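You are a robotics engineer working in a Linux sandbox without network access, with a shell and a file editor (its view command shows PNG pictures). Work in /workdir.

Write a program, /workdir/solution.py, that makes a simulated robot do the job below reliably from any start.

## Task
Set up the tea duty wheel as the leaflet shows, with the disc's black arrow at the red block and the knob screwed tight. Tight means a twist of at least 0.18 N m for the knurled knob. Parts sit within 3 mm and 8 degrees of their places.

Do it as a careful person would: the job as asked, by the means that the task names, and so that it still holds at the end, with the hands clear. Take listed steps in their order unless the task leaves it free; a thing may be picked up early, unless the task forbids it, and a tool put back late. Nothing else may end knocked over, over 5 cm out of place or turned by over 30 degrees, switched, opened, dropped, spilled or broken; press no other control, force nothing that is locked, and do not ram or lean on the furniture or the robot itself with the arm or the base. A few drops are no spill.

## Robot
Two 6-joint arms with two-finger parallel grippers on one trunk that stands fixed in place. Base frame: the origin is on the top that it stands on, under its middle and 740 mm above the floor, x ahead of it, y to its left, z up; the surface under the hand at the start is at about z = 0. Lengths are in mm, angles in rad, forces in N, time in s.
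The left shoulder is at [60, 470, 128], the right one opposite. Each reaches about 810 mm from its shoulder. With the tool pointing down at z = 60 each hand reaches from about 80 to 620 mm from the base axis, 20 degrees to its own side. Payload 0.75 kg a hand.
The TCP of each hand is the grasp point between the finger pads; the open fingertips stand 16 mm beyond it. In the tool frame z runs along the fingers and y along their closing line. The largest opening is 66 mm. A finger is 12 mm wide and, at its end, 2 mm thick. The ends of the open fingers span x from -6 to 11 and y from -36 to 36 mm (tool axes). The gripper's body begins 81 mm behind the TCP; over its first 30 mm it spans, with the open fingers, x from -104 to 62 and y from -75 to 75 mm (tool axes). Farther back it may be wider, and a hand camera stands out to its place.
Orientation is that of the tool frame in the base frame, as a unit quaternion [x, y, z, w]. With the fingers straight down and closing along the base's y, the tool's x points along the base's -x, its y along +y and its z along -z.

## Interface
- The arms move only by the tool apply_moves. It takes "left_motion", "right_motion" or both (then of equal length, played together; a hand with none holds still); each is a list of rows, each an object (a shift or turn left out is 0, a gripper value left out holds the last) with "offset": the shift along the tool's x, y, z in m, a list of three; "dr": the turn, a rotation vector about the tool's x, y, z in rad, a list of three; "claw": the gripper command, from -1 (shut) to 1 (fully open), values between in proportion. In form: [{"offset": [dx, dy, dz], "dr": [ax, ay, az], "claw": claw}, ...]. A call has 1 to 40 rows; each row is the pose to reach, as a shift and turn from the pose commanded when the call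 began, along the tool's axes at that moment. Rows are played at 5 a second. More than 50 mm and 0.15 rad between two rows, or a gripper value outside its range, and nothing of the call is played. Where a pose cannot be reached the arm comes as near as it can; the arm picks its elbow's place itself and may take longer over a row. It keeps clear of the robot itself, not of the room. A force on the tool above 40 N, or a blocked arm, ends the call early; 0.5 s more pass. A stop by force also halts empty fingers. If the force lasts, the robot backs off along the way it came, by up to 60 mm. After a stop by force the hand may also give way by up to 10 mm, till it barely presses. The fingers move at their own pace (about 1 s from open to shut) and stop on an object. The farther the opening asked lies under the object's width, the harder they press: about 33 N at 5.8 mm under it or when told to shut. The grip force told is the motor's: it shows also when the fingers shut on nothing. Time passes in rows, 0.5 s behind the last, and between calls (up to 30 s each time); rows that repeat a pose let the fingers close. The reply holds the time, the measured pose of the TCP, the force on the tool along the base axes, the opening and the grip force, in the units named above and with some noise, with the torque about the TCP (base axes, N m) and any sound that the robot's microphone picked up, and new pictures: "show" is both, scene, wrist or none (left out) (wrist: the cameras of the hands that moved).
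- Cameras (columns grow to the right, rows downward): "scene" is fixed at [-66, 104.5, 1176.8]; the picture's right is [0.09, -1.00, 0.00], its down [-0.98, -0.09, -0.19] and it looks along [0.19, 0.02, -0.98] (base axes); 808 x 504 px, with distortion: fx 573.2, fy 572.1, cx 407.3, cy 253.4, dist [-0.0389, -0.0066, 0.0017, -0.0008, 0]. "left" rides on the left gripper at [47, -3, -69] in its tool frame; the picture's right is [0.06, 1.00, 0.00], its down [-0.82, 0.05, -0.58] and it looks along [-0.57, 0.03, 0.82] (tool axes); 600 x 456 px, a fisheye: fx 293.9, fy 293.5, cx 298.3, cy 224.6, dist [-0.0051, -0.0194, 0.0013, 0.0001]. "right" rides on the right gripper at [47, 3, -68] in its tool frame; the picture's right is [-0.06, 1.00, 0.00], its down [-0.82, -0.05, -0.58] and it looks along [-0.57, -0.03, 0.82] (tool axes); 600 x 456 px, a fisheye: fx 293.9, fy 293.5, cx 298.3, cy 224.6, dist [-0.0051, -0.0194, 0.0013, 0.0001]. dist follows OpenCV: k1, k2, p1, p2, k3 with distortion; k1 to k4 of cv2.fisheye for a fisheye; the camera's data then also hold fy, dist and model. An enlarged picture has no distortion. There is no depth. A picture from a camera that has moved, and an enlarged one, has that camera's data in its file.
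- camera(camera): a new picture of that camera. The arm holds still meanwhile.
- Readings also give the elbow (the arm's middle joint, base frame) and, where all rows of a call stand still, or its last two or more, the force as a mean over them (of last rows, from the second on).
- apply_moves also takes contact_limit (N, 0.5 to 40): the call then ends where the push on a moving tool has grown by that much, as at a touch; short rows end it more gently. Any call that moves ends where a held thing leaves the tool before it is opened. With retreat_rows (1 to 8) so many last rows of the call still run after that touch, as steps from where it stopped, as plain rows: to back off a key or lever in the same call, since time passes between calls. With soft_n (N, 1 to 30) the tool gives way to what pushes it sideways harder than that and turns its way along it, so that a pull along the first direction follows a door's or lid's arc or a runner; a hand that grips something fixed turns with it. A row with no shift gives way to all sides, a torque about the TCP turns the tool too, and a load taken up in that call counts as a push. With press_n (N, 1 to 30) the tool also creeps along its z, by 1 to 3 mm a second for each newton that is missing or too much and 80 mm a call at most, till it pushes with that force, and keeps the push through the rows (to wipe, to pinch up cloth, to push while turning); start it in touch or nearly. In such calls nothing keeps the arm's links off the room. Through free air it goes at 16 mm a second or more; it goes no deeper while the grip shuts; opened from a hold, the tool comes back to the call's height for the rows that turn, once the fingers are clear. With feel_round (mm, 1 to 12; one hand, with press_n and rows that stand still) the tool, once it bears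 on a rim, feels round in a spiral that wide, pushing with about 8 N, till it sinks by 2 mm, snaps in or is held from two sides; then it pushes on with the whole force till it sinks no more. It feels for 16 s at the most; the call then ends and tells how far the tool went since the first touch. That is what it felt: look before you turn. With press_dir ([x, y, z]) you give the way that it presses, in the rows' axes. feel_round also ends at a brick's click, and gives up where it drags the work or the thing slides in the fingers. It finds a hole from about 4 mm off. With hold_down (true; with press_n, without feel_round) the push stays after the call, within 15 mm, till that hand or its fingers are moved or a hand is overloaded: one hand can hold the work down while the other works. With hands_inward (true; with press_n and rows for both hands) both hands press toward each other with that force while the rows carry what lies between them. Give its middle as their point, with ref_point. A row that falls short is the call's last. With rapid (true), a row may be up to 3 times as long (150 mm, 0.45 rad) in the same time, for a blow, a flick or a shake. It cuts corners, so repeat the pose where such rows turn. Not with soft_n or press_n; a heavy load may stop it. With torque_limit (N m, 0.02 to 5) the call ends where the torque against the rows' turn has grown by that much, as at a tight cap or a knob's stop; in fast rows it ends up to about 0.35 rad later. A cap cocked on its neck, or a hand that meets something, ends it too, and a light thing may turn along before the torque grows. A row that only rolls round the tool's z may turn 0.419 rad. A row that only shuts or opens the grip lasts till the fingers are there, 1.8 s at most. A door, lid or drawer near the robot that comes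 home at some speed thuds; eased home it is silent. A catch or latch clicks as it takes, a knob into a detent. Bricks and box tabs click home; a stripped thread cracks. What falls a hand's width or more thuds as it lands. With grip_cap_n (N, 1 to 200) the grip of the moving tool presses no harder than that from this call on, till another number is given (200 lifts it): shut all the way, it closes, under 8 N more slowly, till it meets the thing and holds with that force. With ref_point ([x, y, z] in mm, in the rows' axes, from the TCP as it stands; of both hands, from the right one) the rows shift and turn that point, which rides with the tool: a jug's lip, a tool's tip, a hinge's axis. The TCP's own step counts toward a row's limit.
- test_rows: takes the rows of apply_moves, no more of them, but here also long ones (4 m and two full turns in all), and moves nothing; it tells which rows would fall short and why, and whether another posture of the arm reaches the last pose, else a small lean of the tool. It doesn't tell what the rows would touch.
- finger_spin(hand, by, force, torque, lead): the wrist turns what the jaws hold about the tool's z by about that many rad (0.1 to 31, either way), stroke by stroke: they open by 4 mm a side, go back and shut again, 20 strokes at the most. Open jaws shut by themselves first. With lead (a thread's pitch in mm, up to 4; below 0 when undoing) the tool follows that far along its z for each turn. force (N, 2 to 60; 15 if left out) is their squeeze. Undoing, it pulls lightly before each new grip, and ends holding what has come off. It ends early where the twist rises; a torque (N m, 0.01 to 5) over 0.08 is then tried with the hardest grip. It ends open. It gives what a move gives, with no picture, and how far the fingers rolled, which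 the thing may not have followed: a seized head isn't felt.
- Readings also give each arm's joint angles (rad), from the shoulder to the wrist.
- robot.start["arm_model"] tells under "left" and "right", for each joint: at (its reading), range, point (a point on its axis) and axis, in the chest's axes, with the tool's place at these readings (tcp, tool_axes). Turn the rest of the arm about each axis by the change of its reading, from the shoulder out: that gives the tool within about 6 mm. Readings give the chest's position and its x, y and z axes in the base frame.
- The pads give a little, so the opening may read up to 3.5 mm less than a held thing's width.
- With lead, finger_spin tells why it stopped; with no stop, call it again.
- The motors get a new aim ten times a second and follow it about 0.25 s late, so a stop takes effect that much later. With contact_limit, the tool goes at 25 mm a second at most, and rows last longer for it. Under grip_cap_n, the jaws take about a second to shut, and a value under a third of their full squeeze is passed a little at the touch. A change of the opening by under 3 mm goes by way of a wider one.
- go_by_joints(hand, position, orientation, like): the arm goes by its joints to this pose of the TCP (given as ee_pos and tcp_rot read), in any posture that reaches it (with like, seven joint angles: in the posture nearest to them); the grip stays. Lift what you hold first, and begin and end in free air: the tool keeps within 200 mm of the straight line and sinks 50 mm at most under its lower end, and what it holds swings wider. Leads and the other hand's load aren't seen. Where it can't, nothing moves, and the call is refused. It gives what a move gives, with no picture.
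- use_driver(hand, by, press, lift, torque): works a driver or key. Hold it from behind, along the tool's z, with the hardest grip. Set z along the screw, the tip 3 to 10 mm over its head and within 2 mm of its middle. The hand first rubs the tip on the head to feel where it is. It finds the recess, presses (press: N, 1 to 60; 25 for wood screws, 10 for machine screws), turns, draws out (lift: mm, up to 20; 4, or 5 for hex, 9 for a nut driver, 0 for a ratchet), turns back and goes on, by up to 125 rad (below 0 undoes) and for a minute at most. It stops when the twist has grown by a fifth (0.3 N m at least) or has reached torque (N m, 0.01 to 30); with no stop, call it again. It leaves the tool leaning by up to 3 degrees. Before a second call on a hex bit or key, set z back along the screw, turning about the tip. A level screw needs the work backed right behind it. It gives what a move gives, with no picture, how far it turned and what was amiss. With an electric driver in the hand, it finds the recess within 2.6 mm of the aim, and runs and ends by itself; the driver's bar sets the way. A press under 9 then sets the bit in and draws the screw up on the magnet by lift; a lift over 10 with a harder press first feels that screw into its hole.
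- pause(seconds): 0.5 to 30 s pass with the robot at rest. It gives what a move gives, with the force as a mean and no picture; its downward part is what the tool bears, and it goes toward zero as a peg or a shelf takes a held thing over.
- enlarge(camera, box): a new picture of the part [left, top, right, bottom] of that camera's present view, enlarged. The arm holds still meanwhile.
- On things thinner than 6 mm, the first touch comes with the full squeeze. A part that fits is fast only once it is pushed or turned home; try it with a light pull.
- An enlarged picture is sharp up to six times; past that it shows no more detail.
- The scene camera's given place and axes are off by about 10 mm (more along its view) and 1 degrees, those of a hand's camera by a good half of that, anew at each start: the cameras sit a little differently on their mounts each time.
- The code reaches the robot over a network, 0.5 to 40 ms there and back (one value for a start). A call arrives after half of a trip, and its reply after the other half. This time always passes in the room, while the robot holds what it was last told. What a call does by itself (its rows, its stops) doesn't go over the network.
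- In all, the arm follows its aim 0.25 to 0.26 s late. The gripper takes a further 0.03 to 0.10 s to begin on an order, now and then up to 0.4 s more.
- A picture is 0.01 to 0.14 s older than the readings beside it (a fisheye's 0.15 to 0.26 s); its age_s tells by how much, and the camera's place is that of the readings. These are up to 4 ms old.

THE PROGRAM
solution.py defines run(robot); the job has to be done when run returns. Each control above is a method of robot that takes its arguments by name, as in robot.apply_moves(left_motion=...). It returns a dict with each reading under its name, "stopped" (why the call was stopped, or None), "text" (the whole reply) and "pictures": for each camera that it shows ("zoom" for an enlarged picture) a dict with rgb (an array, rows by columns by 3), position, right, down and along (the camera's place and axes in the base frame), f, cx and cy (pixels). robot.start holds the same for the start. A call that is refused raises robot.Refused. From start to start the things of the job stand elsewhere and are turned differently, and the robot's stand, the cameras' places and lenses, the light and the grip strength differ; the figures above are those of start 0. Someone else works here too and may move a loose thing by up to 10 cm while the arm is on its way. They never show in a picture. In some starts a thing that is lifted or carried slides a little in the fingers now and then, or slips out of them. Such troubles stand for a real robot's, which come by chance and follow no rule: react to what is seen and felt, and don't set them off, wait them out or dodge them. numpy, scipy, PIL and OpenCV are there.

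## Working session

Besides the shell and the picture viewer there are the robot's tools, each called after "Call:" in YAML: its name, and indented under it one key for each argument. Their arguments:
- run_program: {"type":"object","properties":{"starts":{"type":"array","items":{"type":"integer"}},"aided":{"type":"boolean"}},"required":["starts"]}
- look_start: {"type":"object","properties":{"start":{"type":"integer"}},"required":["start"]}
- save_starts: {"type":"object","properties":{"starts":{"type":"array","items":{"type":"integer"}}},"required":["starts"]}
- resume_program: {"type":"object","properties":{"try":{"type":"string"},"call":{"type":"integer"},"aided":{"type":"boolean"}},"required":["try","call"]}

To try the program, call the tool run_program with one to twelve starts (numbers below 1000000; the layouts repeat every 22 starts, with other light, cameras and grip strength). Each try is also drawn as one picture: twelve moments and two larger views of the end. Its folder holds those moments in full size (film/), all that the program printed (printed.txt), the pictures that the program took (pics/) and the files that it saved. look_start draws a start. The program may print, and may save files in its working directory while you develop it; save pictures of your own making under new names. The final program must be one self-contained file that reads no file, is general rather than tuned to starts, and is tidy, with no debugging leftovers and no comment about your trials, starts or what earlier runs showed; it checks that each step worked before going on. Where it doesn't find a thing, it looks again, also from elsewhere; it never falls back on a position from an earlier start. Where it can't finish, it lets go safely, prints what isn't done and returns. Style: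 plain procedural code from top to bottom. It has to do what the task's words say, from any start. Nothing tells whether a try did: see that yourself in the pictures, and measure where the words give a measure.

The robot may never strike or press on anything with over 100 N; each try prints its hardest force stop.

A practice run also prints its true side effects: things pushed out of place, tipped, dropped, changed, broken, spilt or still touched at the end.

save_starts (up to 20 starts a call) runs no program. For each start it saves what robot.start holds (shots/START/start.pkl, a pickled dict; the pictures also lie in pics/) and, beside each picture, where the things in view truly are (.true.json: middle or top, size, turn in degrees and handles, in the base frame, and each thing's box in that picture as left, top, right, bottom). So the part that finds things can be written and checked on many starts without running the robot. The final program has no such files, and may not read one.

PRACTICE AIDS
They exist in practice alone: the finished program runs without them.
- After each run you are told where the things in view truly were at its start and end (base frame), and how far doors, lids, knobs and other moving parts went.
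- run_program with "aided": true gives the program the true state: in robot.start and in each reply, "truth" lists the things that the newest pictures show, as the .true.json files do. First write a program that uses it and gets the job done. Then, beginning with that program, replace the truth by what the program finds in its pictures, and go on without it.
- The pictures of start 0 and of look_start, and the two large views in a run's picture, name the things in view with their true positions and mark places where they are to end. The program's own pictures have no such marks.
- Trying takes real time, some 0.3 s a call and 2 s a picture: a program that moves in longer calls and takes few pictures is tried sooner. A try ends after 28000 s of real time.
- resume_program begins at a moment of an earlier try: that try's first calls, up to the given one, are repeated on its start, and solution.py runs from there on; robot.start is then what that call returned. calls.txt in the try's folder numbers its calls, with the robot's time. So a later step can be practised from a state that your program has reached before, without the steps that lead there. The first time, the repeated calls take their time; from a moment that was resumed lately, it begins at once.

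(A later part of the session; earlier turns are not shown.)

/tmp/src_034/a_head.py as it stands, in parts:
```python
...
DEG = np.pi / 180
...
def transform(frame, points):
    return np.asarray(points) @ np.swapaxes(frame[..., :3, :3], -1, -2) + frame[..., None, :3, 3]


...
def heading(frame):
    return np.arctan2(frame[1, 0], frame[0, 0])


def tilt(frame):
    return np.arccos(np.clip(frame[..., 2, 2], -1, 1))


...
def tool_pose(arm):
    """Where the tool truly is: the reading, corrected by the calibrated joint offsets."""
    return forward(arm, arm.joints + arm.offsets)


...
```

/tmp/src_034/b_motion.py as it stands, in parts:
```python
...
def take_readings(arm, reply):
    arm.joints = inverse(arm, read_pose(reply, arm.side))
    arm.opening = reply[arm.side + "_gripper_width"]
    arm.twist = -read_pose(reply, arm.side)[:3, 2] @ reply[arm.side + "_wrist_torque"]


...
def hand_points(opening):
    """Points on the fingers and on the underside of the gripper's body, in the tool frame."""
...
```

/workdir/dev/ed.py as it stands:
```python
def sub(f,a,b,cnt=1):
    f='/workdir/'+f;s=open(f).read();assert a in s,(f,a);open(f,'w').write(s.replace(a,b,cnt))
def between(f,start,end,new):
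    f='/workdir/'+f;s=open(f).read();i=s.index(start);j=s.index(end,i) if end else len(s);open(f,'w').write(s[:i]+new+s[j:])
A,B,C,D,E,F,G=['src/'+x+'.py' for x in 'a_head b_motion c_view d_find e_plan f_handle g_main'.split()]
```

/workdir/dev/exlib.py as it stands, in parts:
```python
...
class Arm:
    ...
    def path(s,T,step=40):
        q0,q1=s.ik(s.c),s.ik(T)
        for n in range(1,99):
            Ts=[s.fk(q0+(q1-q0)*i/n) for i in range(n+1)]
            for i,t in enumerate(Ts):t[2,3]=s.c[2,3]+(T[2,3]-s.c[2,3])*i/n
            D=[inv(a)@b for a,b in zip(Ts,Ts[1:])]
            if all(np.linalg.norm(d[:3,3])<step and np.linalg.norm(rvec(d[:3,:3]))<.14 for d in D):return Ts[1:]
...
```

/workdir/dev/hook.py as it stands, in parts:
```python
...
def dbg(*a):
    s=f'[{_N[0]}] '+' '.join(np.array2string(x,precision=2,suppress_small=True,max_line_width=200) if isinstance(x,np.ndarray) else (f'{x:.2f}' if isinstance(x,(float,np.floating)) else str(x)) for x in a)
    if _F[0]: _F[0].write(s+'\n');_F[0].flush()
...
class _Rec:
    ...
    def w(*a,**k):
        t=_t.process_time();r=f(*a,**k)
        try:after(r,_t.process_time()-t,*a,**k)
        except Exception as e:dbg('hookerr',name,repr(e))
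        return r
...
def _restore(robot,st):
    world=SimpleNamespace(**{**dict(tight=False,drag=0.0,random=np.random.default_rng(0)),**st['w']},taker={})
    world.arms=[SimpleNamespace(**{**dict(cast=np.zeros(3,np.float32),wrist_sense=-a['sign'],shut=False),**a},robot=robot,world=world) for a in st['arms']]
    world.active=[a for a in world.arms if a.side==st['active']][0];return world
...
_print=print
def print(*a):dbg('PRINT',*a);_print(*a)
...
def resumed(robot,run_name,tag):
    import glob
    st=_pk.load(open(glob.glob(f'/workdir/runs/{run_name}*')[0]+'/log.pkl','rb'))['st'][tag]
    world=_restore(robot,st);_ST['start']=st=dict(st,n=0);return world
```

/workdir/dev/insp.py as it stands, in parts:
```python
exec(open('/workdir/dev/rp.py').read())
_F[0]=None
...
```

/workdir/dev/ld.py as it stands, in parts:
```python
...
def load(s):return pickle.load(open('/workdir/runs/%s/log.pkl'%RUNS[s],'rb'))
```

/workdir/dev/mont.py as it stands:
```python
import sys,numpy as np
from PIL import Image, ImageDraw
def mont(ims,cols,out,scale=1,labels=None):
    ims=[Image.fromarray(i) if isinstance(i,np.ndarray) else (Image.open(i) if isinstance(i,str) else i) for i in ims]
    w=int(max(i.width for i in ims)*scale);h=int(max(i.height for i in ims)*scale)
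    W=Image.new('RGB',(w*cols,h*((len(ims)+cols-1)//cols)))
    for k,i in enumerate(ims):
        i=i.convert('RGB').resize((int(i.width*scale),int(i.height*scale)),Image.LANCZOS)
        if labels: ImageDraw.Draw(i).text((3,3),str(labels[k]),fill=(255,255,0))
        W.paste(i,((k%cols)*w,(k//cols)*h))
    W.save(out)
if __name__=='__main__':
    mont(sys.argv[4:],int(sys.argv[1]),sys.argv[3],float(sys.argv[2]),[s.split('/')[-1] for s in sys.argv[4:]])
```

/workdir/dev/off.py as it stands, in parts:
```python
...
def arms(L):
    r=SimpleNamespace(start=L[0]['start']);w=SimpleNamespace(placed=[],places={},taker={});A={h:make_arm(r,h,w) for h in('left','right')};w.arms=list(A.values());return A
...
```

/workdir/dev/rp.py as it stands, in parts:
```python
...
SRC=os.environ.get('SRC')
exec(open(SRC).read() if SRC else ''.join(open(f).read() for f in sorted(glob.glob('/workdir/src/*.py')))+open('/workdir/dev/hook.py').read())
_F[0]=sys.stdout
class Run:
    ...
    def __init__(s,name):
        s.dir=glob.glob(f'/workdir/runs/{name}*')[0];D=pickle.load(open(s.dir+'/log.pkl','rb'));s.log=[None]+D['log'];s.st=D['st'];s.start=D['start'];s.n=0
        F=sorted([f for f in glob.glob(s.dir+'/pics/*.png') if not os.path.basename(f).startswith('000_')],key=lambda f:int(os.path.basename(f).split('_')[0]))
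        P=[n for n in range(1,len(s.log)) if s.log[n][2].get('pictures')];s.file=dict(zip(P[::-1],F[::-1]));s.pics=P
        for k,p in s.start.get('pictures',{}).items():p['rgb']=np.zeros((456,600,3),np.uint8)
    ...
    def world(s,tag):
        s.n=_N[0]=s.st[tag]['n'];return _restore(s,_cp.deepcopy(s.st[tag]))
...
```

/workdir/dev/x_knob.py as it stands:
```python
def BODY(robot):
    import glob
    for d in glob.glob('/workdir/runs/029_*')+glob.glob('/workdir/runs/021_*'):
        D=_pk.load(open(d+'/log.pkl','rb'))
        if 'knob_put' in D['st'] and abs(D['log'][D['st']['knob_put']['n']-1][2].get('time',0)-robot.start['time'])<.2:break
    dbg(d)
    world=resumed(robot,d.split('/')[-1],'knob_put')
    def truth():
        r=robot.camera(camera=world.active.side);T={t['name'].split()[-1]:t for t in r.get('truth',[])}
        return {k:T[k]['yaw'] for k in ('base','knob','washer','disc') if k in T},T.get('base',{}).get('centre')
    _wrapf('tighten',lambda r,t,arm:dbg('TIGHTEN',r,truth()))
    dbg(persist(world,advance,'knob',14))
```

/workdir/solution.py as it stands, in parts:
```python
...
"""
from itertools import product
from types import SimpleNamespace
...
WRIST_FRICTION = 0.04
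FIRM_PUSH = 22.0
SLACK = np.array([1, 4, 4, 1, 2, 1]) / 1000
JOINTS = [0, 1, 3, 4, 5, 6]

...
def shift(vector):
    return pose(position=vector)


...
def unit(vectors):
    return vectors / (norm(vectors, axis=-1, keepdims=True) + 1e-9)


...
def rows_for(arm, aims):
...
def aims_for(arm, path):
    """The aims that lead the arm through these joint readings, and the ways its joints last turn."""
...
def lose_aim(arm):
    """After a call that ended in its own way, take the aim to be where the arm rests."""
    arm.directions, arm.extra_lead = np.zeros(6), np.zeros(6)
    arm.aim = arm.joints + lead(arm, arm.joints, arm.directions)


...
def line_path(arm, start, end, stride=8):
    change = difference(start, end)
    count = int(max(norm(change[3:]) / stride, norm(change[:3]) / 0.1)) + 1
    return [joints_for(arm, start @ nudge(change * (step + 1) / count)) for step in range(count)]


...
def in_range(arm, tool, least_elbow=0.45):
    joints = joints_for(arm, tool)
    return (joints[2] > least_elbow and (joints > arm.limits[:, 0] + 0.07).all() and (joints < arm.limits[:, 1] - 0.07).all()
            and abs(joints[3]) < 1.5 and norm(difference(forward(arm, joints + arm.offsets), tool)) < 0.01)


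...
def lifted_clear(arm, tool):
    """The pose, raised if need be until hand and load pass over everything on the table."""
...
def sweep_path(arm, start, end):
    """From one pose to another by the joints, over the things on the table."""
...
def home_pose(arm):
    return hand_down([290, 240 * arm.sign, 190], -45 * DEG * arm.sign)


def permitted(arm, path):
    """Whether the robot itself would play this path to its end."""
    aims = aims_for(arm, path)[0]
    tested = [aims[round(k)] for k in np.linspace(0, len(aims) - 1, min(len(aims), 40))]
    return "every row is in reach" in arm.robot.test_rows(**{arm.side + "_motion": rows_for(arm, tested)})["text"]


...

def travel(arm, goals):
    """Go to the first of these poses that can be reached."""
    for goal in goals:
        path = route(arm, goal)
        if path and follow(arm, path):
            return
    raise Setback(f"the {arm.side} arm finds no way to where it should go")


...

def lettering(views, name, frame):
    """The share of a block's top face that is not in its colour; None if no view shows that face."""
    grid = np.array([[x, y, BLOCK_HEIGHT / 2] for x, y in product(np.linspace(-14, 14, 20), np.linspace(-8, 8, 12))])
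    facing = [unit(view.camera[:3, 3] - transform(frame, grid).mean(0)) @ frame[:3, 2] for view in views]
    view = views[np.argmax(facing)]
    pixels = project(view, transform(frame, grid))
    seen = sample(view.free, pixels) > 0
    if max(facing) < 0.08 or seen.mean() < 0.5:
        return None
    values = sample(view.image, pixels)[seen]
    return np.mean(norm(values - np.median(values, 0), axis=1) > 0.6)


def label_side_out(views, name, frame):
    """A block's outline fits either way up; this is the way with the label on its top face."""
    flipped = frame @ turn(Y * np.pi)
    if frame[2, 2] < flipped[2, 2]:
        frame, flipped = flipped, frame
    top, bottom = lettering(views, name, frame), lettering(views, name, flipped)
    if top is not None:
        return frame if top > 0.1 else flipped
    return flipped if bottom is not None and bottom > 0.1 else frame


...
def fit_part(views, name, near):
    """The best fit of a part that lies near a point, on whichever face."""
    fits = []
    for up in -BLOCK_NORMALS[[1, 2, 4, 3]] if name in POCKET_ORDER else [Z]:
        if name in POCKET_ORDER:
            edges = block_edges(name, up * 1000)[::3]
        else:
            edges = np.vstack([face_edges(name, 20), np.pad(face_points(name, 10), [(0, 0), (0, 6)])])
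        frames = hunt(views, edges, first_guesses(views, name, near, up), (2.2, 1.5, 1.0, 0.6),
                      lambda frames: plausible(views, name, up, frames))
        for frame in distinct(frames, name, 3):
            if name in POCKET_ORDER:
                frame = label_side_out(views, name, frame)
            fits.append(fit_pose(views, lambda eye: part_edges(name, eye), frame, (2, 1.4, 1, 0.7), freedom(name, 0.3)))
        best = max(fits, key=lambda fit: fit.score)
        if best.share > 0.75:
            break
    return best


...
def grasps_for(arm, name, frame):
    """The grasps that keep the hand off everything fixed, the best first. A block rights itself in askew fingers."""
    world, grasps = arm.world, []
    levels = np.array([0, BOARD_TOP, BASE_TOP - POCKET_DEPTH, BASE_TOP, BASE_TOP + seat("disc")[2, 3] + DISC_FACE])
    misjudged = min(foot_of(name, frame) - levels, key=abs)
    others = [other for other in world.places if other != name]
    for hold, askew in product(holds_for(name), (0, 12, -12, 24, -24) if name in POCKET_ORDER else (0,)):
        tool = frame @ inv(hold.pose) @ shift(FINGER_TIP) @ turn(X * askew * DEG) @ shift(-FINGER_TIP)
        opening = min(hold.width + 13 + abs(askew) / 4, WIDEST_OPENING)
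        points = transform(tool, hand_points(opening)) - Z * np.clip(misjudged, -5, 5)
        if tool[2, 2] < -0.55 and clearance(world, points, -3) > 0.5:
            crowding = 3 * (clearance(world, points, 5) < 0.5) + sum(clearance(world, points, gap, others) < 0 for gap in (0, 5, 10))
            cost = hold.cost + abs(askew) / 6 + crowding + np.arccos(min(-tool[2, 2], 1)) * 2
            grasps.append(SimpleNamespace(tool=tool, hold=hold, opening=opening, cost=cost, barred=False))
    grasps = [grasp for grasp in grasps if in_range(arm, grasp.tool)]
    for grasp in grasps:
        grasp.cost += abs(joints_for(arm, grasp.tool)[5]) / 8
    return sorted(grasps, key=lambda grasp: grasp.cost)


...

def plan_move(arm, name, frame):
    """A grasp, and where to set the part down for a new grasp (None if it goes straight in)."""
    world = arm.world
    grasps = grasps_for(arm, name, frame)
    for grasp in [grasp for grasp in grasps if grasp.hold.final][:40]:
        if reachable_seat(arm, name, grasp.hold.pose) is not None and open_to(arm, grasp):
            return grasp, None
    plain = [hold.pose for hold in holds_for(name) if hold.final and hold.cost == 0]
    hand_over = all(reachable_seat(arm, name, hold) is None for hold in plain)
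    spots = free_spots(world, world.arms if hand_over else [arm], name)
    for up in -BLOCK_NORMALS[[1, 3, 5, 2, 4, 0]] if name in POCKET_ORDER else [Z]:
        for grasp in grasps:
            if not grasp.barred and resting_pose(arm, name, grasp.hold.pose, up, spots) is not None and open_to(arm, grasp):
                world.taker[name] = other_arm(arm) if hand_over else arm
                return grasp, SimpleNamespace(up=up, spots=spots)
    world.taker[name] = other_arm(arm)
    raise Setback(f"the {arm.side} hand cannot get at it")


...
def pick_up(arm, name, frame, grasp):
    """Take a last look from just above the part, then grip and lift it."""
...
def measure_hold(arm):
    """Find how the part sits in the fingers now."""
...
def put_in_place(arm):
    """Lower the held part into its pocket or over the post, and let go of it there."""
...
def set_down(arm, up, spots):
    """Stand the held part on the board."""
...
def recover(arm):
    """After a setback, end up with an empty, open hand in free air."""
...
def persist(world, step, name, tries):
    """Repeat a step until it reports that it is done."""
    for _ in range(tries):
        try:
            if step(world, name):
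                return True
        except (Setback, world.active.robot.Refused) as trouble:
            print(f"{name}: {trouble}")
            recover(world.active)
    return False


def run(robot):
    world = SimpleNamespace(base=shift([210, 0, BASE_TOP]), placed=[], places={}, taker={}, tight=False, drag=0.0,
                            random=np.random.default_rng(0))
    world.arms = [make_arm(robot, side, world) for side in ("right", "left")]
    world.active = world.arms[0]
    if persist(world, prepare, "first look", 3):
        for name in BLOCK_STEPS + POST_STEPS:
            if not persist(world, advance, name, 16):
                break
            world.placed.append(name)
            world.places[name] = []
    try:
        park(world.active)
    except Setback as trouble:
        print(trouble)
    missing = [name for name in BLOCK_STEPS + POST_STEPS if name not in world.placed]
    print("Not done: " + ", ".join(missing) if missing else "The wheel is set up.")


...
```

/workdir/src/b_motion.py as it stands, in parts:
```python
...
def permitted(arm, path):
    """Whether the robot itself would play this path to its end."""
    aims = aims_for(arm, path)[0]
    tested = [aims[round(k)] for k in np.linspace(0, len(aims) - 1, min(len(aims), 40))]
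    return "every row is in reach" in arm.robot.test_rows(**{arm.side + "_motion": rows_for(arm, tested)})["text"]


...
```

```bash
cd /workdir; awk '/INSTALLED blue/{f=1} f' runs/034_start164/dbg.txt | cut -c1-200 | head -14; cat > /tmp/t.py <<'E'
exec(open('/workdir/dev/rp.py').read());_F[0]=None
R=Run('034_start164');w=R.world('blue');arm=w.arms[0];n0=R.st['blue']['n']
c=0
for n in range(n0,n0+700):
    nm,k,r=R.log[n]
    if nm=='test_rows':
        c+=1
        if c<=2 or n<n0+16:_print(n,'   test',r['text'][:230].replace('\n',' '))
        continue
    if 'right_ee_pos' in r: take_readings(arm,r)
    tp=tool_pose(arm)
    _print(n,nm,list(k)[:1],'tests',c,tp[:3,3],'tilt',round(180-tilt(tp)/DEG),'yaw',round(heading(tp)/DEG),arm.joints,r.get('stopped'),[l[:200] for l in r['text'].split('\n') if 'reach' in l]);c=0
E
./py /tmp/t.py | cut -c1-420 | head -60; grep -n "plan \|PRINT" runs/034_start173/dbg.txt | cut -c1-160; for s in 10; do grep -h "spacer" runs/021_start98/dbg.txt runs/008_start*/dbg.txt 2>/dev/null| grep "plan\|fit_part" | cut -c1-160; done
```

```text
[556] INSTALLED blue True 7.05
[556] CHECKPOINT blue
[584] fit_part spacer 0.93 202 [ -63.56 -114.8     6.24] near [ -58. -118.   20.] tilt 3.47 2.24
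[5455] PRINT spacer: the right hand cannot get at it
[5460] PRINT spacer: the right arm finds no way to where it should go
[5461] PRINT the right arm does not reach far enough
[5465] PRINT spacer: the right arm finds no way to where it should go
[5466] PRINT the right arm does not reach far enough
[5470] PRINT spacer: the right arm finds no way to where it should go
[5471] PRINT the right arm does not reach far enough
[5475] PRINT spacer: the right arm finds no way to where it should go
[5476] PRINT the right arm does not reach far enough
[5480] PRINT spacer: the right arm finds no way to where it should go
[5481] PRINT the right arm does not reach far enough
556 camera ['camera'] tests 0 [ 288.35 -399.51  288.15] tilt 1 yaw -160 [ 0.31 -0.37  1.74 -0.04  1.78 -0.03] None []
557    test every row is in reach
558 apply_moves ['left_motion'] tests 1 [ 286.12 -400.18  288.5 ] tilt 0 yaw -160 [ 0.31 -0.38  1.75 -0.04  1.78 -0.02] None []
559 apply_moves ['right_motion'] tests 0 [ 286.12 -400.18  288.5 ] tilt 0 yaw -160 [ 0.31 -0.38  1.75 -0.04  1.78 -0.02] None []
560    test right hand would fall short: row 19, 20, 21, 22, 23 (row 19: the arm would meet the robot's body; short by 26.0 mm and 0.07 rad; another posture of the arm reaches the last pose)
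561    test right hand would fall short: row 24, 25, 26, 27, 28, 29 (row 24: the arm would meet the robot's body; short by 9.0 mm and 0.035 rad; another posture of the arm reaches the last pose)
562    test right hand would fall short: row 20, 21, 22, 23 (row 20: the arm would meet the robot's body; short by 23.0 mm and 0.052 rad; no clear posture reaches the last pose from here; it does with the tool turned by [0.0, -0.262, 0.0] rad
563    test right hand would fall short: row 25, 26, 27, 28, 29 (row 25: the arm would meet the robot's body; short by 3.0 mm and 0.0 rad; no clear posture reaches the last pose from here; it does with the tool turned by [0.0, -0.262, 0.0] ra
564    test every row is in reach
565 apply_moves ['right_motion'] tests 5 [ -48.18 -114.2   100.53] tilt 1 yaw -120 [ 1.89  0.13  1.84 -0.05  1.18  0.85] None ["right hand out of reach, approached as far as the arm can: row 21 (row 21: the arm would meet the robot's body; short by 6.0 mm and 0.0 rad)"]
566    test right hand would fall short: row 2, 3, 4, 5, 6, 7, 8, 9, 10, 11, 12, 13, 14, 15, 16 (row 2: the arm would meet the robot's body; short by 3.0 mm and 0.122 rad; another posture of the arm reaches the last pose)
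567    test right hand would fall short: row 31, 32, 33, 34, 35, 36 (row 31: the arm would meet the robot's body; short by 21.0 mm and 0.087 rad; another posture of the arm reaches the last pose)
568    test right hand would fall short: row 2, 3, 4, 5, 6, 7, 8, 9, 10, 11, 12, 13, 14, 15, 16, 17, 18, 19, 20, 21, 22, 23, 24, 25 (row 2: the arm would meet the robot's body; short by 2.0 mm and 0.122 rad; another posture of the arm reaches
569    test every row is in reach
570 apply_moves ['right_motion'] tests 4 [ 238.41 -192.31  167.21] tilt 0 yaw -104 [ 1.01 -0.07  1.85 -0.04  1.36 -0.3 ] None []
571 apply_moves ['right_motion'] tests 0 [ -36.65 -117.33   98.76] tilt 0 yaw 19 [ 1.86  0.11  1.87 -0.05  1.16 -1.61] None []
572 apply_moves ['right_motion'] tests 0 [ -59.73 -123.63   92.68] tilt 1 yaw 30 [ 1.92  0.13  1.87 -0.05  1.16 -1.73] None []
573 pause ['seconds'] tests 0 [ -59.73 -123.63   92.48] tilt 1 yaw 30 [ 1.92  0.13  1.87 -0.05  1.16 -1.73] None []
574 enlarge ['camera'] tests 0 [ -59.73 -123.63   92.48] tilt 1 yaw 30 [ 1.92  0.13  1.87 -0.05  1.16 -1.73] None []
575    test right hand would fall short: row 18, 19, 20, 21 (row 18: the arm would meet the robot's body; short by 0.0 mm and 0.087 rad; no clear posture reaches the last pose from here; it does with the tool turned by [0.0, -0.262, 0.0] rad 
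576    test right hand would fall short: row 33, 34, 35, 36, 37 (row 33: the arm would meet the robot's body; short by 7.0 mm and 0.017 rad; no clear posture reaches the last pose from here; it does with the tool turned by [0.0, -0.262, 0.0] 
582 apply_moves ['right_motion'] tests 7 [-66.78 -98.56  94.31] tilt 15 yaw 89 [ 1.92  0.36  1.55 -0.05  1.49 -2.78] None []
583 pause ['seconds'] tests 0 [-66.77 -98.46  94.41] tilt 15 yaw 89 [ 1.92  0.36  1.55 -0.05  1.49 -2.78] None []
584 enlarge ['camera'] tests 0 [-66.77 -98.46  94.41] tilt 15 yaw 89 [ 1.92  0.36  1.55 -0.05  1.49 -2.78] None []
585    test right hand would fall short: row 3, 4, 5, 6, 7, 8, 9, 10, 11, 12, 13, 14, 15, 16, 17, 18, 19, 20, 21, 22, 23, 24, 25, 26, 27, 28, 29, 30, 31, 32, 33, 34, 35, 36 (row 3: the arm would meet the robot's body; short by 13.0 mm and 0.1
586    test right hand would fall short: row 3, 4, 5, 6, 7, 8, 9, 10, 11, 12, 13, 14, 15, 16, 17, 18, 19, 20, 21, 22, 23, 24, 25, 26, 27, 28, 29, 30, 31, 32, 33, 34, 35, 36, 37, 38, 39, 40 (row 3: the arm would meet the robot's body; short by
30:[167] plan left green cost 0.19 w 30 holdtilt 0.00 tooltilt 2.37 rest None 1.14
47:[218] plan left yellow cost 0.27 w 30 holdtilt 0.00 tooltilt 2.56 rest None 1.06
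66:[272] plan left red cost 0.23 w 30 holdtilt 0.00 tooltilt 2.44 rest None 1.44
83:[322] plan left orange cost 0.05 w 30 holdtilt 0.00 tooltilt 0.80 rest None 1.09
100:[605] plan left purple cost 6.44 w 52 holdtilt 10.00 tooltilt 10.80 rest [280. 160.  10.] 60.13
110:[635] plan left purple cost 0.23 w 30 holdtilt 0.00 tooltilt 1.01 rest None 0.82
128:[687] plan left blue cost 1.33 w 30 holdtilt 0.00 tooltilt 35.71 rest None 0.78
146:[743] plan right spacer cost 0.04 w 32.00 holdtilt 0.00 tooltilt 0.76 rest None 2.27
148:[748] PRINT spacer: it is no longer where it was
152:[1050] plan right spacer cost 2.87 w 32.00 holdtilt 10.00 tooltilt 9.27 rest [ 310. -110.   10.] 37.43
161:[1081] plan right spacer cost 0.04 w 32.00 holdtilt 0.00 tooltilt 0.90 rest None 1.28
179:[1134] plan right disc cost 0.02 w 36.00 holdtilt 0.00 tooltilt 0.51 rest None 0.97
196:[1183] plan right washer cost 0.04 w 24.00 holdtilt 0.00 tooltilt 0.94 rest None 1.93
224:[1316] plan right knob cost 0.01 w 24.60 holdtilt 0.00 tooltilt 0.20 rest None 2.50
333:[1550] PRINT The wheel is set up.
[509] fit_part spacer 0.84 176 [ -63.51 -113.92    6.4 ] near [ -58. -118.   20.] tilt 3.51 3.33
[548] plan right spacer cost 0.28 w 32.00 holdtilt 0.00 tooltilt 3.51 rest None 15.48
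[602] fit_part spacer 0.86 185 [217.05  20.85  32.08] near [217.4   22.44  30.68] tilt 0.71 3.62
[604] plan left spacer cost 0.03 w 32.00 holdtilt 0.00 tooltilt 0.71 rest None 4.36
[758] fit_part spacer 0.48 109 [ 119.39 -335.27   21.96] near [ 116. -338.   20.] tilt 23.49 3.65
```

```bash
cd /workdir; cat > /tmp/t.py <<'E'
exec(open('/workdir/dev/rp.py').read());_F[0]=None
import re,collections
R=Run('034_start164');w=R.world('blue');arm=w.arms[0]
C=collections.Counter()
for n in range(585,5455):
    t=R.log[n][2]['text'];m=re.search(r'row (\d+): ([^;]*)',t);C[m.groups() if m else t[:30]]+=1
_print(C.most_common(6))
for n in range(5455,5468):
    nm,k,r=R.log[n]
    if 'right_ee_pos' in r: take_readings(arm,r)
    tp=tool_pose(arm)
    _print(n,nm,tp[:3,3],'tilt',round(180-tilt(tp)/DEG),arm.joints,re.sub(r'row [\d, ]+\(','(',r['text'])[:260].replace('\n',' '))
take_readings(arm,R.log[583][2])
tp=tool_pose(arm);_print(tp)
P=transform(tp,hand_points(66));_print(P[norm(P[:,:2],axis=1).argsort()[:4]], transform(tp@arm.mount,[np.zeros(3)]))
_print(arm.limits)
# how often is the first rows refused in other runs
for d in sorted(glob.glob('/workdir/runs/034_*')+glob.glob('/workdir/runs/029_*')):
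    L=pickle.load(open(d+'/log.pkl','rb'))['log'];T=[r['text'] for nm,k,r in L if nm=='test_rows']
    bad=[t for t in T if 'every row' not in t];early=[t for t in bad if re.search(r'\(row [1-4]:',t)]
    oor=sum('out of reach' in r['text'] for nm,k,r in L if nm=='apply_moves')
    _print(d[-12:],len(T),len(bad),len(early),oor)
E
./py /tmp/t.py | cut -c1-400
```

```text
[(('3', "the arm would meet the robot's body"), 3450), (('2', "the arm would meet the robot's body"), 1358), (('4', "the arm would meet the robot's body"), 62)]
5455 test_rows [ 288.35 -399.51  288.15] tilt 1 [ 0.31 -0.37  1.74 -0.04  1.78 -0.03] right hand would fall short: (row 3: the arm would meet the robot's body; short by 38.0 mm and 0.332 rad; another posture of the arm reaches the last pose)
5456 apply_moves [-68.21 -92.4  118.56] tilt 16 [ 1.92  0.37  1.46 -0.05  1.59 -2.79] time: 1925.9 left_ee_pos: [287.3, 400.7, 286.0] left_tcp_rot: [0.157, 0.988, 0.004, 0.002] left_ft_force: [0.3, -0.2, -0.4] left_mean force: [-0.01, 0.03, 0.03] left_wrist_torque: [-0.01, 0.02, -0.01] left_gripper_width: 40.8 left_gripper_force: 0.0 left_joint
5457 test_rows [-68.21 -92.4  118.56] tilt 16 [ 1.92  0.37  1.46 -0.05  1.59 -2.79] right hand would fall short: (row 2: the arm would meet the robot's body; short by 32.0 mm and 0.209 rad; another posture of the arm reaches the last pose)
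5458 test_rows [-68.21 -92.4  118.56] tilt 16 [ 1.92  0.37  1.46 -0.05  1.59 -2.79] right hand would fall short: (row 2: the arm would meet the robot's body; short by 21.0 mm and 0.175 rad; another posture of the arm reaches the last pose)
5459 test_rows [-68.21 -92.4  118.56] tilt 16 [ 1.92  0.37  1.46 -0.05  1.59 -2.79] right hand would fall short: (row 2: the arm would meet the robot's body; short by 27.0 mm and 0.175 rad; another posture of the arm reaches the last pose)
5460 test_rows [-68.21 -92.4  118.56] tilt 16 [ 1.92  0.37  1.46 -0.05  1.59 -2.79] right hand would fall short: (row 2: the arm would meet the robot's body; short by 21.0 mm and 0.175 rad; another posture of the arm reaches the last pose)
5461 apply_moves [-68.31 -92.19 118.97] tilt 16 [ 1.92  0.37  1.46 -0.05  1.59 -2.78] time: 1927.3 left_ee_pos: [287.3, 400.7, 286.0] left_tcp_rot: [0.157, 0.988, 0.004, 0.002] left_ft_force: [-1.6, 1.0, 0.5] left_wrist_torque: [0.0, 0.03, -0.03] left_gripper_width: 40.8 left_gripper_force: 0.0 left_joint angles: [0.304, -0.382, 0.0, 1.761, -0.
5462 test_rows [-68.31 -92.19 118.97] tilt 16 [ 1.92  0.37  1.46 -0.05  1.59 -2.78] right hand would fall short: (row 2: the arm would meet the robot's body; short by 31.0 mm and 0.209 rad; another posture of the arm reaches the last pose)
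5463 test_rows [-68.31 -92.19 118.97] tilt 16 [ 1.92  0.37  1.46 -0.05  1.59 -2.78] right hand would fall short: (row 2: the arm would meet the robot's body; short by 20.0 mm and 0.175 rad; another posture of the arm reaches the last pose)
5464 test_rows [-68.31 -92.19 118.97] tilt 16 [ 1.92  0.37  1.46 -0.05  1.59 -2.78] right hand would fall short: (row 2: the arm would meet the robot's body; short by 26.0 mm and 0.175 rad; another posture of the arm reaches the last pose)
5465 test_rows [-68.31 -92.19 118.97] tilt 16 [ 1.92  0.37  1.46 -0.05  1.59 -2.78] right hand would fall short: (row 2: the arm would meet the robot's body; short by 20.0 mm and 0.175 rad; another posture of the arm reaches the last pose)
5466 apply_moves [-68.41 -92.09 119.27] tilt 15 [ 1.92  0.37  1.46 -0.05  1.59 -2.78] time: 1928.6 left_ee_pos: [287.3, 400.7, 286.0] left_tcp_rot: [0.157, 0.988, 0.004, 0.002] left_ft_force: [0.1, -1.4, 0.0] left_wrist_torque: [-0.05, 0.01, 0.02] left_gripper_width: 40.8 left_gripper_force: 0.0 left_joint angles: [0.304, -0.382, 0.0, 1.761, -0
5467 test_rows [-68.41 -92.09 119.27] tilt 15 [ 1.92  0.37  1.46 -0.05  1.59 -2.78] right hand would fall short: (row 2: the arm would meet the robot's body; short by 31.0 mm and 0.209 rad; another posture of the arm reaches the last pose)
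[[  0.02   1.     0.08 -66.77]
 [  0.97   0.    -0.24 -98.46]
 [ -0.24   0.08  -0.97  94.41]
 [  0.     0.     0.     1.  ]]
[[-12.12 -19.71 157.89]
 [ -4.92 -71.07 134.07]
 [-71.92 -19.97 152.99]
 [-70.58 -31.1  137.27]] [[-68.71 -40.49 144.14]]
[[-3.05  3.05]
 [-1.82  1.22]
 [ 0.03  3.11]
 [-3.05  3.05]
 [-1.83  2.2 ]
 [-3.05  3.05]]
029_start110 158 2 0 0
029_start112 139 1 0 0
029_start113 337 132 20 0
029_start115 301 90 19 0
029_start117 350 134 36 2
029_start118 543 287 123 1
029_start119 515 264 72 1
029_start123 585 300 128 0
029_start125 173 2 0 0
029_start126 146 0 0 0
029_start127 188 34 2 0
029_start128 162 4 2 1
034_start154 162 3 0 0
034_start155 181 4 0 0
034_start158 137 0 0 0
034_start159 313 106 8 0
034_start160 199 35 2 0
034_start161 350 137 55 1
034_start162 235 74 25 0
034_start164 5093 4970 4937 16
034_start165 190 13 0 0
034_start166 175 17 1 0
034_start168 237 64 1 0
034_start173 661 341 142 0
```

```bash
cd /workdir; cat > /tmp/t.py <<'E'
import pickle,glob,collections,numpy as np
C=collections.Counter()
for d in sorted(glob.glob('/workdir/runs/034_*')+glob.glob('/workdir/runs/029_*')+glob.glob('/workdir/runs/032_*')):
    if '164' in d: continue
    L=pickle.load(open(d+'/log.pkl','rb'))['log']
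    for (a,ka,ra),(b,kb,rb) in zip(L,L[1:]):
        if a==b=='test_rows' and list(ka)==list(kb) and 'every row' not in ra['text']:
            x,y=list(ka.values())[0][-1],list(kb.values())[0][-1]
            if np.allclose(x['offset'],y['offset'],atol=.012) and np.allclose(x['dr'],y['dr'],atol=.04):
                C['no clear' in ra['text'],'every row' in rb['text']]+=1
print(C)
E
./py /tmp/t.py; grep -n "twist\|PRINT\|SCREWED\|inspect" runs/034_start155/dbg.txt | tail -32 | cut -c1-130
```

```text
Counter({(True, False): 1801, (False, True): 240, (True, True): 33, (False, False): 22})
224:[856]   roll -3.98 False q -2.60 [197.83  21.82  89.48] 46.20 twist 0.00 [0.0, [-0.15, 0.03, 0.0], [0.3, 2.9, 2.5]] []
227:[864]   roll 4.00 False q 1.39 [198.65  22.8   85.58] 24.10 twist -0.01 [33.5, [-0.06, 0.1, -0.01], [1.1, 0.0, 7.1]] []
229:[867]   roll -3.99 False q -2.60 [198.48  24.81  94.29] 45.80 twist 0.02 [0.1, [-0.14, 0.03, 0.02], [3.9, 10.7, 0.2]] []
232:[874]   roll 4.00 False q 1.39 [196.    20.6   89.36] 24.80 twist 0.08 [32.9, [-0.46, -0.02, 0.07], [2.2, 6.0, 1.2]] []
234:[877]   roll -3.99 False q -2.60 [194.26  18.42  89.93] 46.90 twist -0.01 [0.0, [-0.13, 0.04, -0.01], [0.9, 4.8, -1.3]] []
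237:[885]   roll 4.00 False q 1.40 [196.2   19.53  86.39] 24.50 twist 0.07 [33.2, [0.3, -0.03, 0.07], [-2.1, -6.6, 3.4]] []
239:[888]   roll -4.00 False q -2.59 [195.9   19.54  87.79] 46.50 twist -0.04 [0.1, [-0.03, -0.01, -0.04], [-0.9, -1.9, -1.2]] []
242:[896]   roll 4.00 False q 1.39 [194.97  18.5   89.96] 23.80 twist 0.06 [33.5, [0.23, -0.05, 0.06], [-1.4, -4.0, -2.8]] []
244:[899]   roll -3.99 False q -2.60 [194.16  17.91  89.05] 45.80 twist -0.00 [0.1, [0.03, 0.03, 0.0], [1.3, 4.0, -1.8]] []
247:[906]   roll 4.00 False q 1.40 [196.68  18.51  85.57] 24.80 twist 0.01 [32.7, [0.22, -0.01, 0.01], [0.0, -1.3, 5.7]] []
249:[909]   roll -4.01 False q -2.60 [197.1   19.11  85.78] 46.50 twist 0.02 [0.2, [0.11, -0.09, 0.02], [-1.0, -4.1, -0.7]] []
252:[917]   roll 4.00 False q 1.40 [194.97  18.21  89.17] 24.50 twist 0.07 [32.5, [0.32, -0.14, 0.07], [-0.2, -1.6, 0.0]] []
254:[920]   roll -4.00 False q -2.59 [194.87  17.11  85.78] 46.50 twist -0.01 [0.1, [-0.17, -0.03, -0.01], [2.0, 9.1, -0.5]] []
257:[927]   roll 4.00 False q 1.40 [195.58  18.52  84.27] 23.80 twist 0.03 [32.9, [0.3, -0.06, 0.03], [-1.6, -6.3, 5.1]] []
259:[930]   roll -4.00 False q -2.59 [194.58  18.43  84.48] 45.80 twist -0.01 [0.0, [-0.1, -0.05, -0.01], [-1.2, -4.0, -0.5]] []
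263:[938]   roll 4.00 True q 1.18 [195.08  18.41  88.48] 24.80 twist -0.09 [32.9, [-0.35, 0.02, -0.09], [1.4, 2.6, 3.5]] []
265:[941]   roll -3.77 False q -2.61 [193.38  17.63  89.11] 46.50 twist 0.00 [0.2, [0.14, -0.12, 0.0], [1.0, 2.2, -2.3]] []
268:[949]   roll 0.07 False q -2.54 [192.83  16.52  86.14] 24.80 twist 0.08 [32.6, [-0.14, 0.11, 0.08], [-0.5, -0.3, 8.4]] []
269:[950]   roll 0.07 False q -2.48 [192.74  16.72  86.04] 24.80 twist 0.13 [32.9, [-0.26, -0.1, 0.13], [0.3, 1.8, 10.3]] []
270:[951]   roll 0.07 False q -2.41 [192.95  17.32  86.05] 24.50 twist 0.12 [33.3, [0.02, -0.16, 0.12], [0.5, -2.2, 6.8]] []
271:[952]   roll 0.07 False q -2.33 [192.45  17.22  85.95] 24.10 twist 0.06 [32.8, [0.22, 0.05, 0.06], [-0.3, -4.5, 3.7]] []
272:[953]   roll 0.07 False q -2.26 [192.45  17.42  85.64] 23.80 twist 0.12 [32.7, [-0.17, 0.06, 0.12], [0.4, -1.1, 8.1]] []
273:[954]   roll 0.07 False q -2.20 [192.25  17.52  85.64] 23.80 twist 0.22 [33.2, [0.08, 0.02, 0.22], [-0.4, -2.7, 5.3]] []
274:[955]   roll 0.07 False q -2.14 [192.15  17.72  85.54] 23.80 twist 0.26 [32.7, [0.2, -0.08, 0.26], [-1.4, -6.4, 4.5]] []
275:[956]   roll 0.07 False q -2.07 [192.05  17.82  85.55] 23.80 twist 0.29 [33.1, [0.29, 0.02, 0.3], [0.3, -2.5, 4.4]] []
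276:[957]   roll 0.07 False q -2.01 [191.95  17.72  85.64] 23.80 twist 0.38 [33.1, [0.09, 0.04, 0.38], [-0.2, -2.2, 4.8]] []
278:[960]   roll -0.59 False q -2.60 [191.65  17.52  83.85] 45.80 twist -0.04 [0.0, [-0.05, 0.01, -0.04], [0.0, 0.6, 2.1]] []
281:[968]   roll 0.07 False q -2.58 [192.64  16.44  82.96] 24.10 twist 0.35 [32.7, [-0.4, -0.08, 0.35], [0.0, -1.8, 9.3]] []
283:[971] SCREWED True
286:[983] inspect knob [-0.13  0.13  0.    0.18 -0.18  1.26] share 0.89 161
289:[995] inspect disc [ 0.22 -0.28 -2.    0.29 -0.29 -0.77] share 0.51 140
292:[998] PRINT The wheel is set up.
```

```bash
cd /workdir; cat > /tmp/e.py <<'E'
from ed import *
between(B,'def permitted(arm, path):','def travel(arm, goals):','''def drawn_in(arm, tool):
    """The pose moved to a middling distance from the shoulder, where the hand can turn clear of the robot's post."""
    reach = (tool[:3, 3] - arm.joint_points[0]) * [1, 1, 0]
    return lifted_clear(arm, shift(290 * unit(reach) - reach) @ tool)


def verdict_on(arm, path):
    """What the robot itself says of this path."""
    aims = aims_for(arm, path)[0]
    tested = [aims[round(k)] for k in np.linspace(0, len(aims) - 1, min(len(aims), 40))]
    return arm.robot.test_rows(**{arm.side + "_motion": rows_for(arm, tested)})["text"]


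def route(arm, goal, beyond=None):
    """A path to the goal, from which the straight way on to a pose beyond is open too; else None."""
    here, ends = tool_pose(arm), [goal] if beyond is None else [goal, beyond]
    if not all(in_range(arm, end) for end in ends):
        return None
    for detour in ([], [home_pose(arm)], [drawn_in(arm, here), drawn_in(arm, goal)]):
        legs = [sweep_path(arm, start, end) for start, end in zip([here] + detour, detour + [goal])]
        if None not in legs:
            verdict = verdict_on(arm, sum(legs, []) + line_path(arm, goal, ends[-1]))
            if "every row is in reach" in verdict:
                return sum(legs, [])
            arm.world.refusals += 1
            if "no clear posture reaches the last pose" in verdict:
                break
    return None


''')
sub(A,'from itertools import product','from itertools import product, takewhile')
sub(A,'FIRM_PUSH = 22.0\n','FIRM_PUSH = 22.0\nMOST_REFUSALS = 700\n')
sub(E,'def plan_move(arm, name, frame):','''def while_hopeful(world, grasps):
    """The grasps one by one, until the robot has refused so many paths that the search is given up."""
    return takewhile(lambda _: world.refusals < MOST_REFUSALS, grasps)


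def plan_move(arm, name, frame):''')
sub(E,'for grasp in [grasp for grasp in grasps if grasp.hold.final][:40]:','for grasp in while_hopeful(world, [grasp for grasp in grasps if grasp.hold.final][:40]):')
sub(E,'''        for grasp in grasps:
            if not grasp.barred''','''        for grasp in while_hopeful(world, grasps):
            if not grasp.barred''')
sub(G,'''tight=False, drag=0.0,
                            random=''','''tight=False, drag=0.0,
                            refusals=0, random=''')
sub(G,'''            recover(world.active)
    return False''','''            recover(world.active)
            if world.refusals >= MOST_REFUSALS:
                break
    return False''')
sub('dev/hook.py','dict(tight=False,','dict(refusals=0,tight=False,')
E
./py /tmp/e.py; grep -n "permitted" src/*.py
cat > dev/x_box.py <<'E'
MOST_REFUSALS=120
def BODY(robot):
    world=resumed(robot,'034_start164','blue');world.placed.append('blue');world.places['blue']=[]
    for a in world.arms:take_readings(a,robot.start if 'right_ee_pos' in robot.start else robot.pause(seconds=.5));lose_aim(a)
    arm=world.active=world.arms[0]
    recover(arm);dbg(tool_pose(arm)[:3,3])
    frame=shift([-63.56,-114.8,6.24])
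    def first(world,name):
        grasp,rest=plan_move(arm,name,frame);dbg('refusals',world.refusals)
        pick_up(arm,name,frame,grasp)
        if rest:measure_hold(arm);set_down(arm,rest.up,rest.spots)
        else:put_in_place(arm)
        return True
    persist(world,first,'spacer',1);dbg('refusals',world.refusals)
    persist(world,advance,'spacer',2);dbg('refusals',world.refusals)
E
./mk dev/x_box.py; python3 -c "
import ast;ast.parse(open('solution.py').read())"
```

```text
(no output)
```

Call:
resume_program:
  try: "034_start164"
  call: 583

```text
start 164: the program ran to its end; ended at 898 s after 51 calls; force stops 0; side effects: none; picture: runs/035_start164/film.png
truly, at the start (base frame, mm): wheel base middle [215.0, 20.0, 43.0], turned -90.0 degrees; red name block middle [194.0, 193.0, 23.0], turned -111.0 degrees; yellow name block middle [61.0, 208.0, 13.0], turned -164.0 degrees; green name block middle [230.0, 270.0, 23.0], turned -75.0 degrees; blue name block middle [51.0, 125.0, 13.0], turned -158.0 degrees; purple name block middle [166.0, 339.0, 23.0], turned -156.0 degrees; orange name block middle [49.0, 291.0, 13.0], turned -159.0 degrees; black spacer middle [-65.0, -117.0, 5.0], turned -179.0 degrees; duty disc middle [249.0, -213.0, 19.0], turned -107.0 degrees; pink washer middle [149.0, -221.0, 15.0], turned -29.0 degrees; knurled knob middle [117.0, -337.0, 19.0], turned 0.0 degrees; teal work board middle [270.0, 20.0, 5.0], turned -90.0 degrees; tea duty wheel leaflet middle [543.0, 420.0, 133.0], turned -90.0 degrees
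truly, at the end (base frame, mm): wheel base middle [215.0, 20.0, 43.0], turned -90.0 degrees; red name block middle [135.0, 21.0, 30.0], turned -90.0 degrees; yellow name block middle [175.0, -48.0, 30.0], turned -30.0 degrees; green name block middle [254.0, -49.0, 30.0], turned 30.0 degrees; blue name block middle [295.0, 19.0, 30.0], turned 90.0 degrees; purple name block middle [254.0, 89.0, 30.0], turned 150.0 degrees; orange name block middle [176.0, 89.0, 30.0], turned -150.0 degrees; black spacer middle [215.0, 20.0, 31.0], turned 153.0 degrees; duty disc middle [249.0, -213.0, 19.0], turned -107.0 degrees; pink washer middle [149.0, -221.0, 15.0], turned -29.0 degrees; knurled knob middle [117.0, -337.0, 19.0], turned 0.0 degrees; teal work board middle [270.0, 20.0, 5.0], turned -90.0 degrees; tea duty wheel leaflet middle [543.0, 420.0, 133.0], turned -90.0 degrees
the right arm does not reach far enough
calls 51 wall 77 cpu 8
```

```bash
cd /workdir; cut -c1-170 runs/035_start164/dbg.txt; cat src/*.py > /tmp/final.py; cat > /tmp/lint.py <<'E'
import ast,re,collections,builtins,symtable
s=open('/tmp/final.py').read();t=ast.parse(s)
top=[]
for n in t.body:
    if isinstance(n,(ast.FunctionDef,ast.ClassDef)):top.append(n.name)
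    elif isinstance(n,ast.Assign):top+=[x.id for x in ast.walk(n.targets[0]) if isinstance(x,ast.Name)]
    elif isinstance(n,(ast.Import,ast.ImportFrom)):top+=[a.asname or a.name for a in n.names]
use=collections.Counter(x.id for x in ast.walk(t) if isinstance(x,ast.Name) and isinstance(x.ctx,ast.Load))
print('unused',[n for n in top if not use[n]],'dup',[n for n,c in collections.Counter(top).items() if c>1])
def walk(tb):
    for sy in tb.get_symbols():
        if sy.is_global() and sy.is_referenced() and sy.get_name() not in top and not hasattr(builtins,sy.get_name()):print('undefined',tb.get_name(),sy.get_name())
    for c in tb.get_children():walk(c)
walk(symtable.symtable(s,'f','exec'))
for f in ast.walk(t):
    if isinstance(f,ast.FunctionDef):
        ld={x.id for x in ast.walk(f) if isinstance(x,ast.Name) and isinstance(x.ctx,ast.Load)}
        st={x.id for x in ast.walk(f) if isinstance(x,ast.Name) and isinstance(x.ctx,ast.Store)}|{a.arg for a in f.args.args}
        if st-ld-{'_'}:print('unused local',f.name,st-ld-{'_'})
print('lines',s.count('\n'),'longest',max(map(len,s.split('\n'))),'open(' in s,'truth' in s)
print([l for l in s.split('\n') if re.search(r'trial|start \d|run \d|debug',l)])
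E
python3 /tmp/lint.py
```

```text
[1] PRINT the right arm does not reach far enough
[1] [-68.61 -92.08 119.48]
[5] plan right spacer cost 0.01 w 32.00 holdtilt 0.00 tooltilt 0.00 rest None 3.38
[5] refusals 2
[10]   refit spacer 0.98 103 [ 0.09  0.04  0.   -1.05  0.61 -1.36]
[12]   touch [-0.35  0.35  0.18 -0.2   0.37  2.17]
[13]   touch [-0.04 -0.01 -0.13 -0.36  0.37  2.11]
[15] picked 30.40
[25]   refit spacer 0.93 82 [-2.6   0.17 -0.   -0.84  0.55 -1.26]
[27]   base [216.51  21.51  26.25] 179.70 0.06 share 0.99 103
[32]   refit spacer 0.95 84 [ 0.3   1.   -0.    0.    0.02 -0.13]
[35]   touch [ 0.02  0.01 -0.03 -0.51  1.18 -0.72]
[36]   touch [-0.   -0.22  0.12 -1.35  0.43 -2.35]
[37]   touch [-0.08 -0.15 -0.35 -1.26  0.39 -2.47]
[39] released
[39] INSTALLED spacer True 5.34
[39] CHECKPOINT spacer
[39] refusals 6
[45]   base [216.27  21.03  25.92] 179.62 0.06 share 0.88 141
[51]   base [216.45  22.26  26.08] 179.62 0.08 share 0.83 133
[51] inspect spacer [ 0.56  0.78  0.   -0.83 -0.17  0.18] share 0.84 107
[51] INSTALLED spacer True 1.38
[51] CHECKPOINT spacer
[51] refusals 6
unused ['run'] dup []
undefined top z
undefined top x
undefined top y
undefined top index
unused local lettering {'name'}
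lines 1737 longest 136 False False
[]
```

```bash
cd /workdir; cat > /tmp/e.py <<'E'
from ed import *
sub(D,'def lettering(views, name, frame):','def lettering(views, frame):')
sub(D,'lettering(views, name, frame), lettering(views, name, flipped)','lettering(views, frame), lettering(views, flipped)')
sub(D,'def label_side_out(views, name, frame):','def label_side_out(views, frame):')
sub(D,'frame = label_side_out(views, name, frame)','frame = label_side_out(views, frame)')
E
./py /tmp/e.py; grep -n "lettering\|label_side_out" src/*.py; cat src/*.py > /tmp/final.py; python3 /tmp/lint.py; cat src/*.py > solution.py; python3 -c "import solution; print(solution.run)"; rm -rf __pycache__; cp -r src /tmp/src_036; tail -22 solution.py
```

```text
src/d_find.py:26:def lettering(views, frame):
src/d_find.py:39:def label_side_out(views, frame):
src/d_find.py:44:    top, bottom = lettering(views, frame), lettering(views, flipped)
src/d_find.py:97:                frame = label_side_out(views, frame)
unused ['run'] dup []
undefined top z
undefined top x
undefined top y
undefined top index
lines 1737 longest 136 False False
[]
<function run at 0x7f62cc45b2e0>
            if world.refusals >= MOST_REFUSALS:
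                break
    return False


def run(robot):
    world = SimpleNamespace(base=shift([210, 0, BASE_TOP]), placed=[], places={}, taker={}, tight=False, drag=0.0,
                            refusals=0, random=np.random.default_rng(0))
    world.arms = [make_arm(robot, side, world) for side in ("right", "left")]
    world.active = world.arms[0]
    if persist(world, prepare, "first look", 3):
        for name in BLOCK_STEPS + POST_STEPS:
            if not persist(world, advance, name, 16):
                break
            world.placed.append(name)
            world.places[name] = []
    try:
        park(world.active)
    except Setback as trouble:
        print(trouble)
    missing = [name for name in BLOCK_STEPS + POST_STEPS if name not in world.placed]
    print("Not done: " + ", ".join(missing) if missing else "The wheel is set up.")
```

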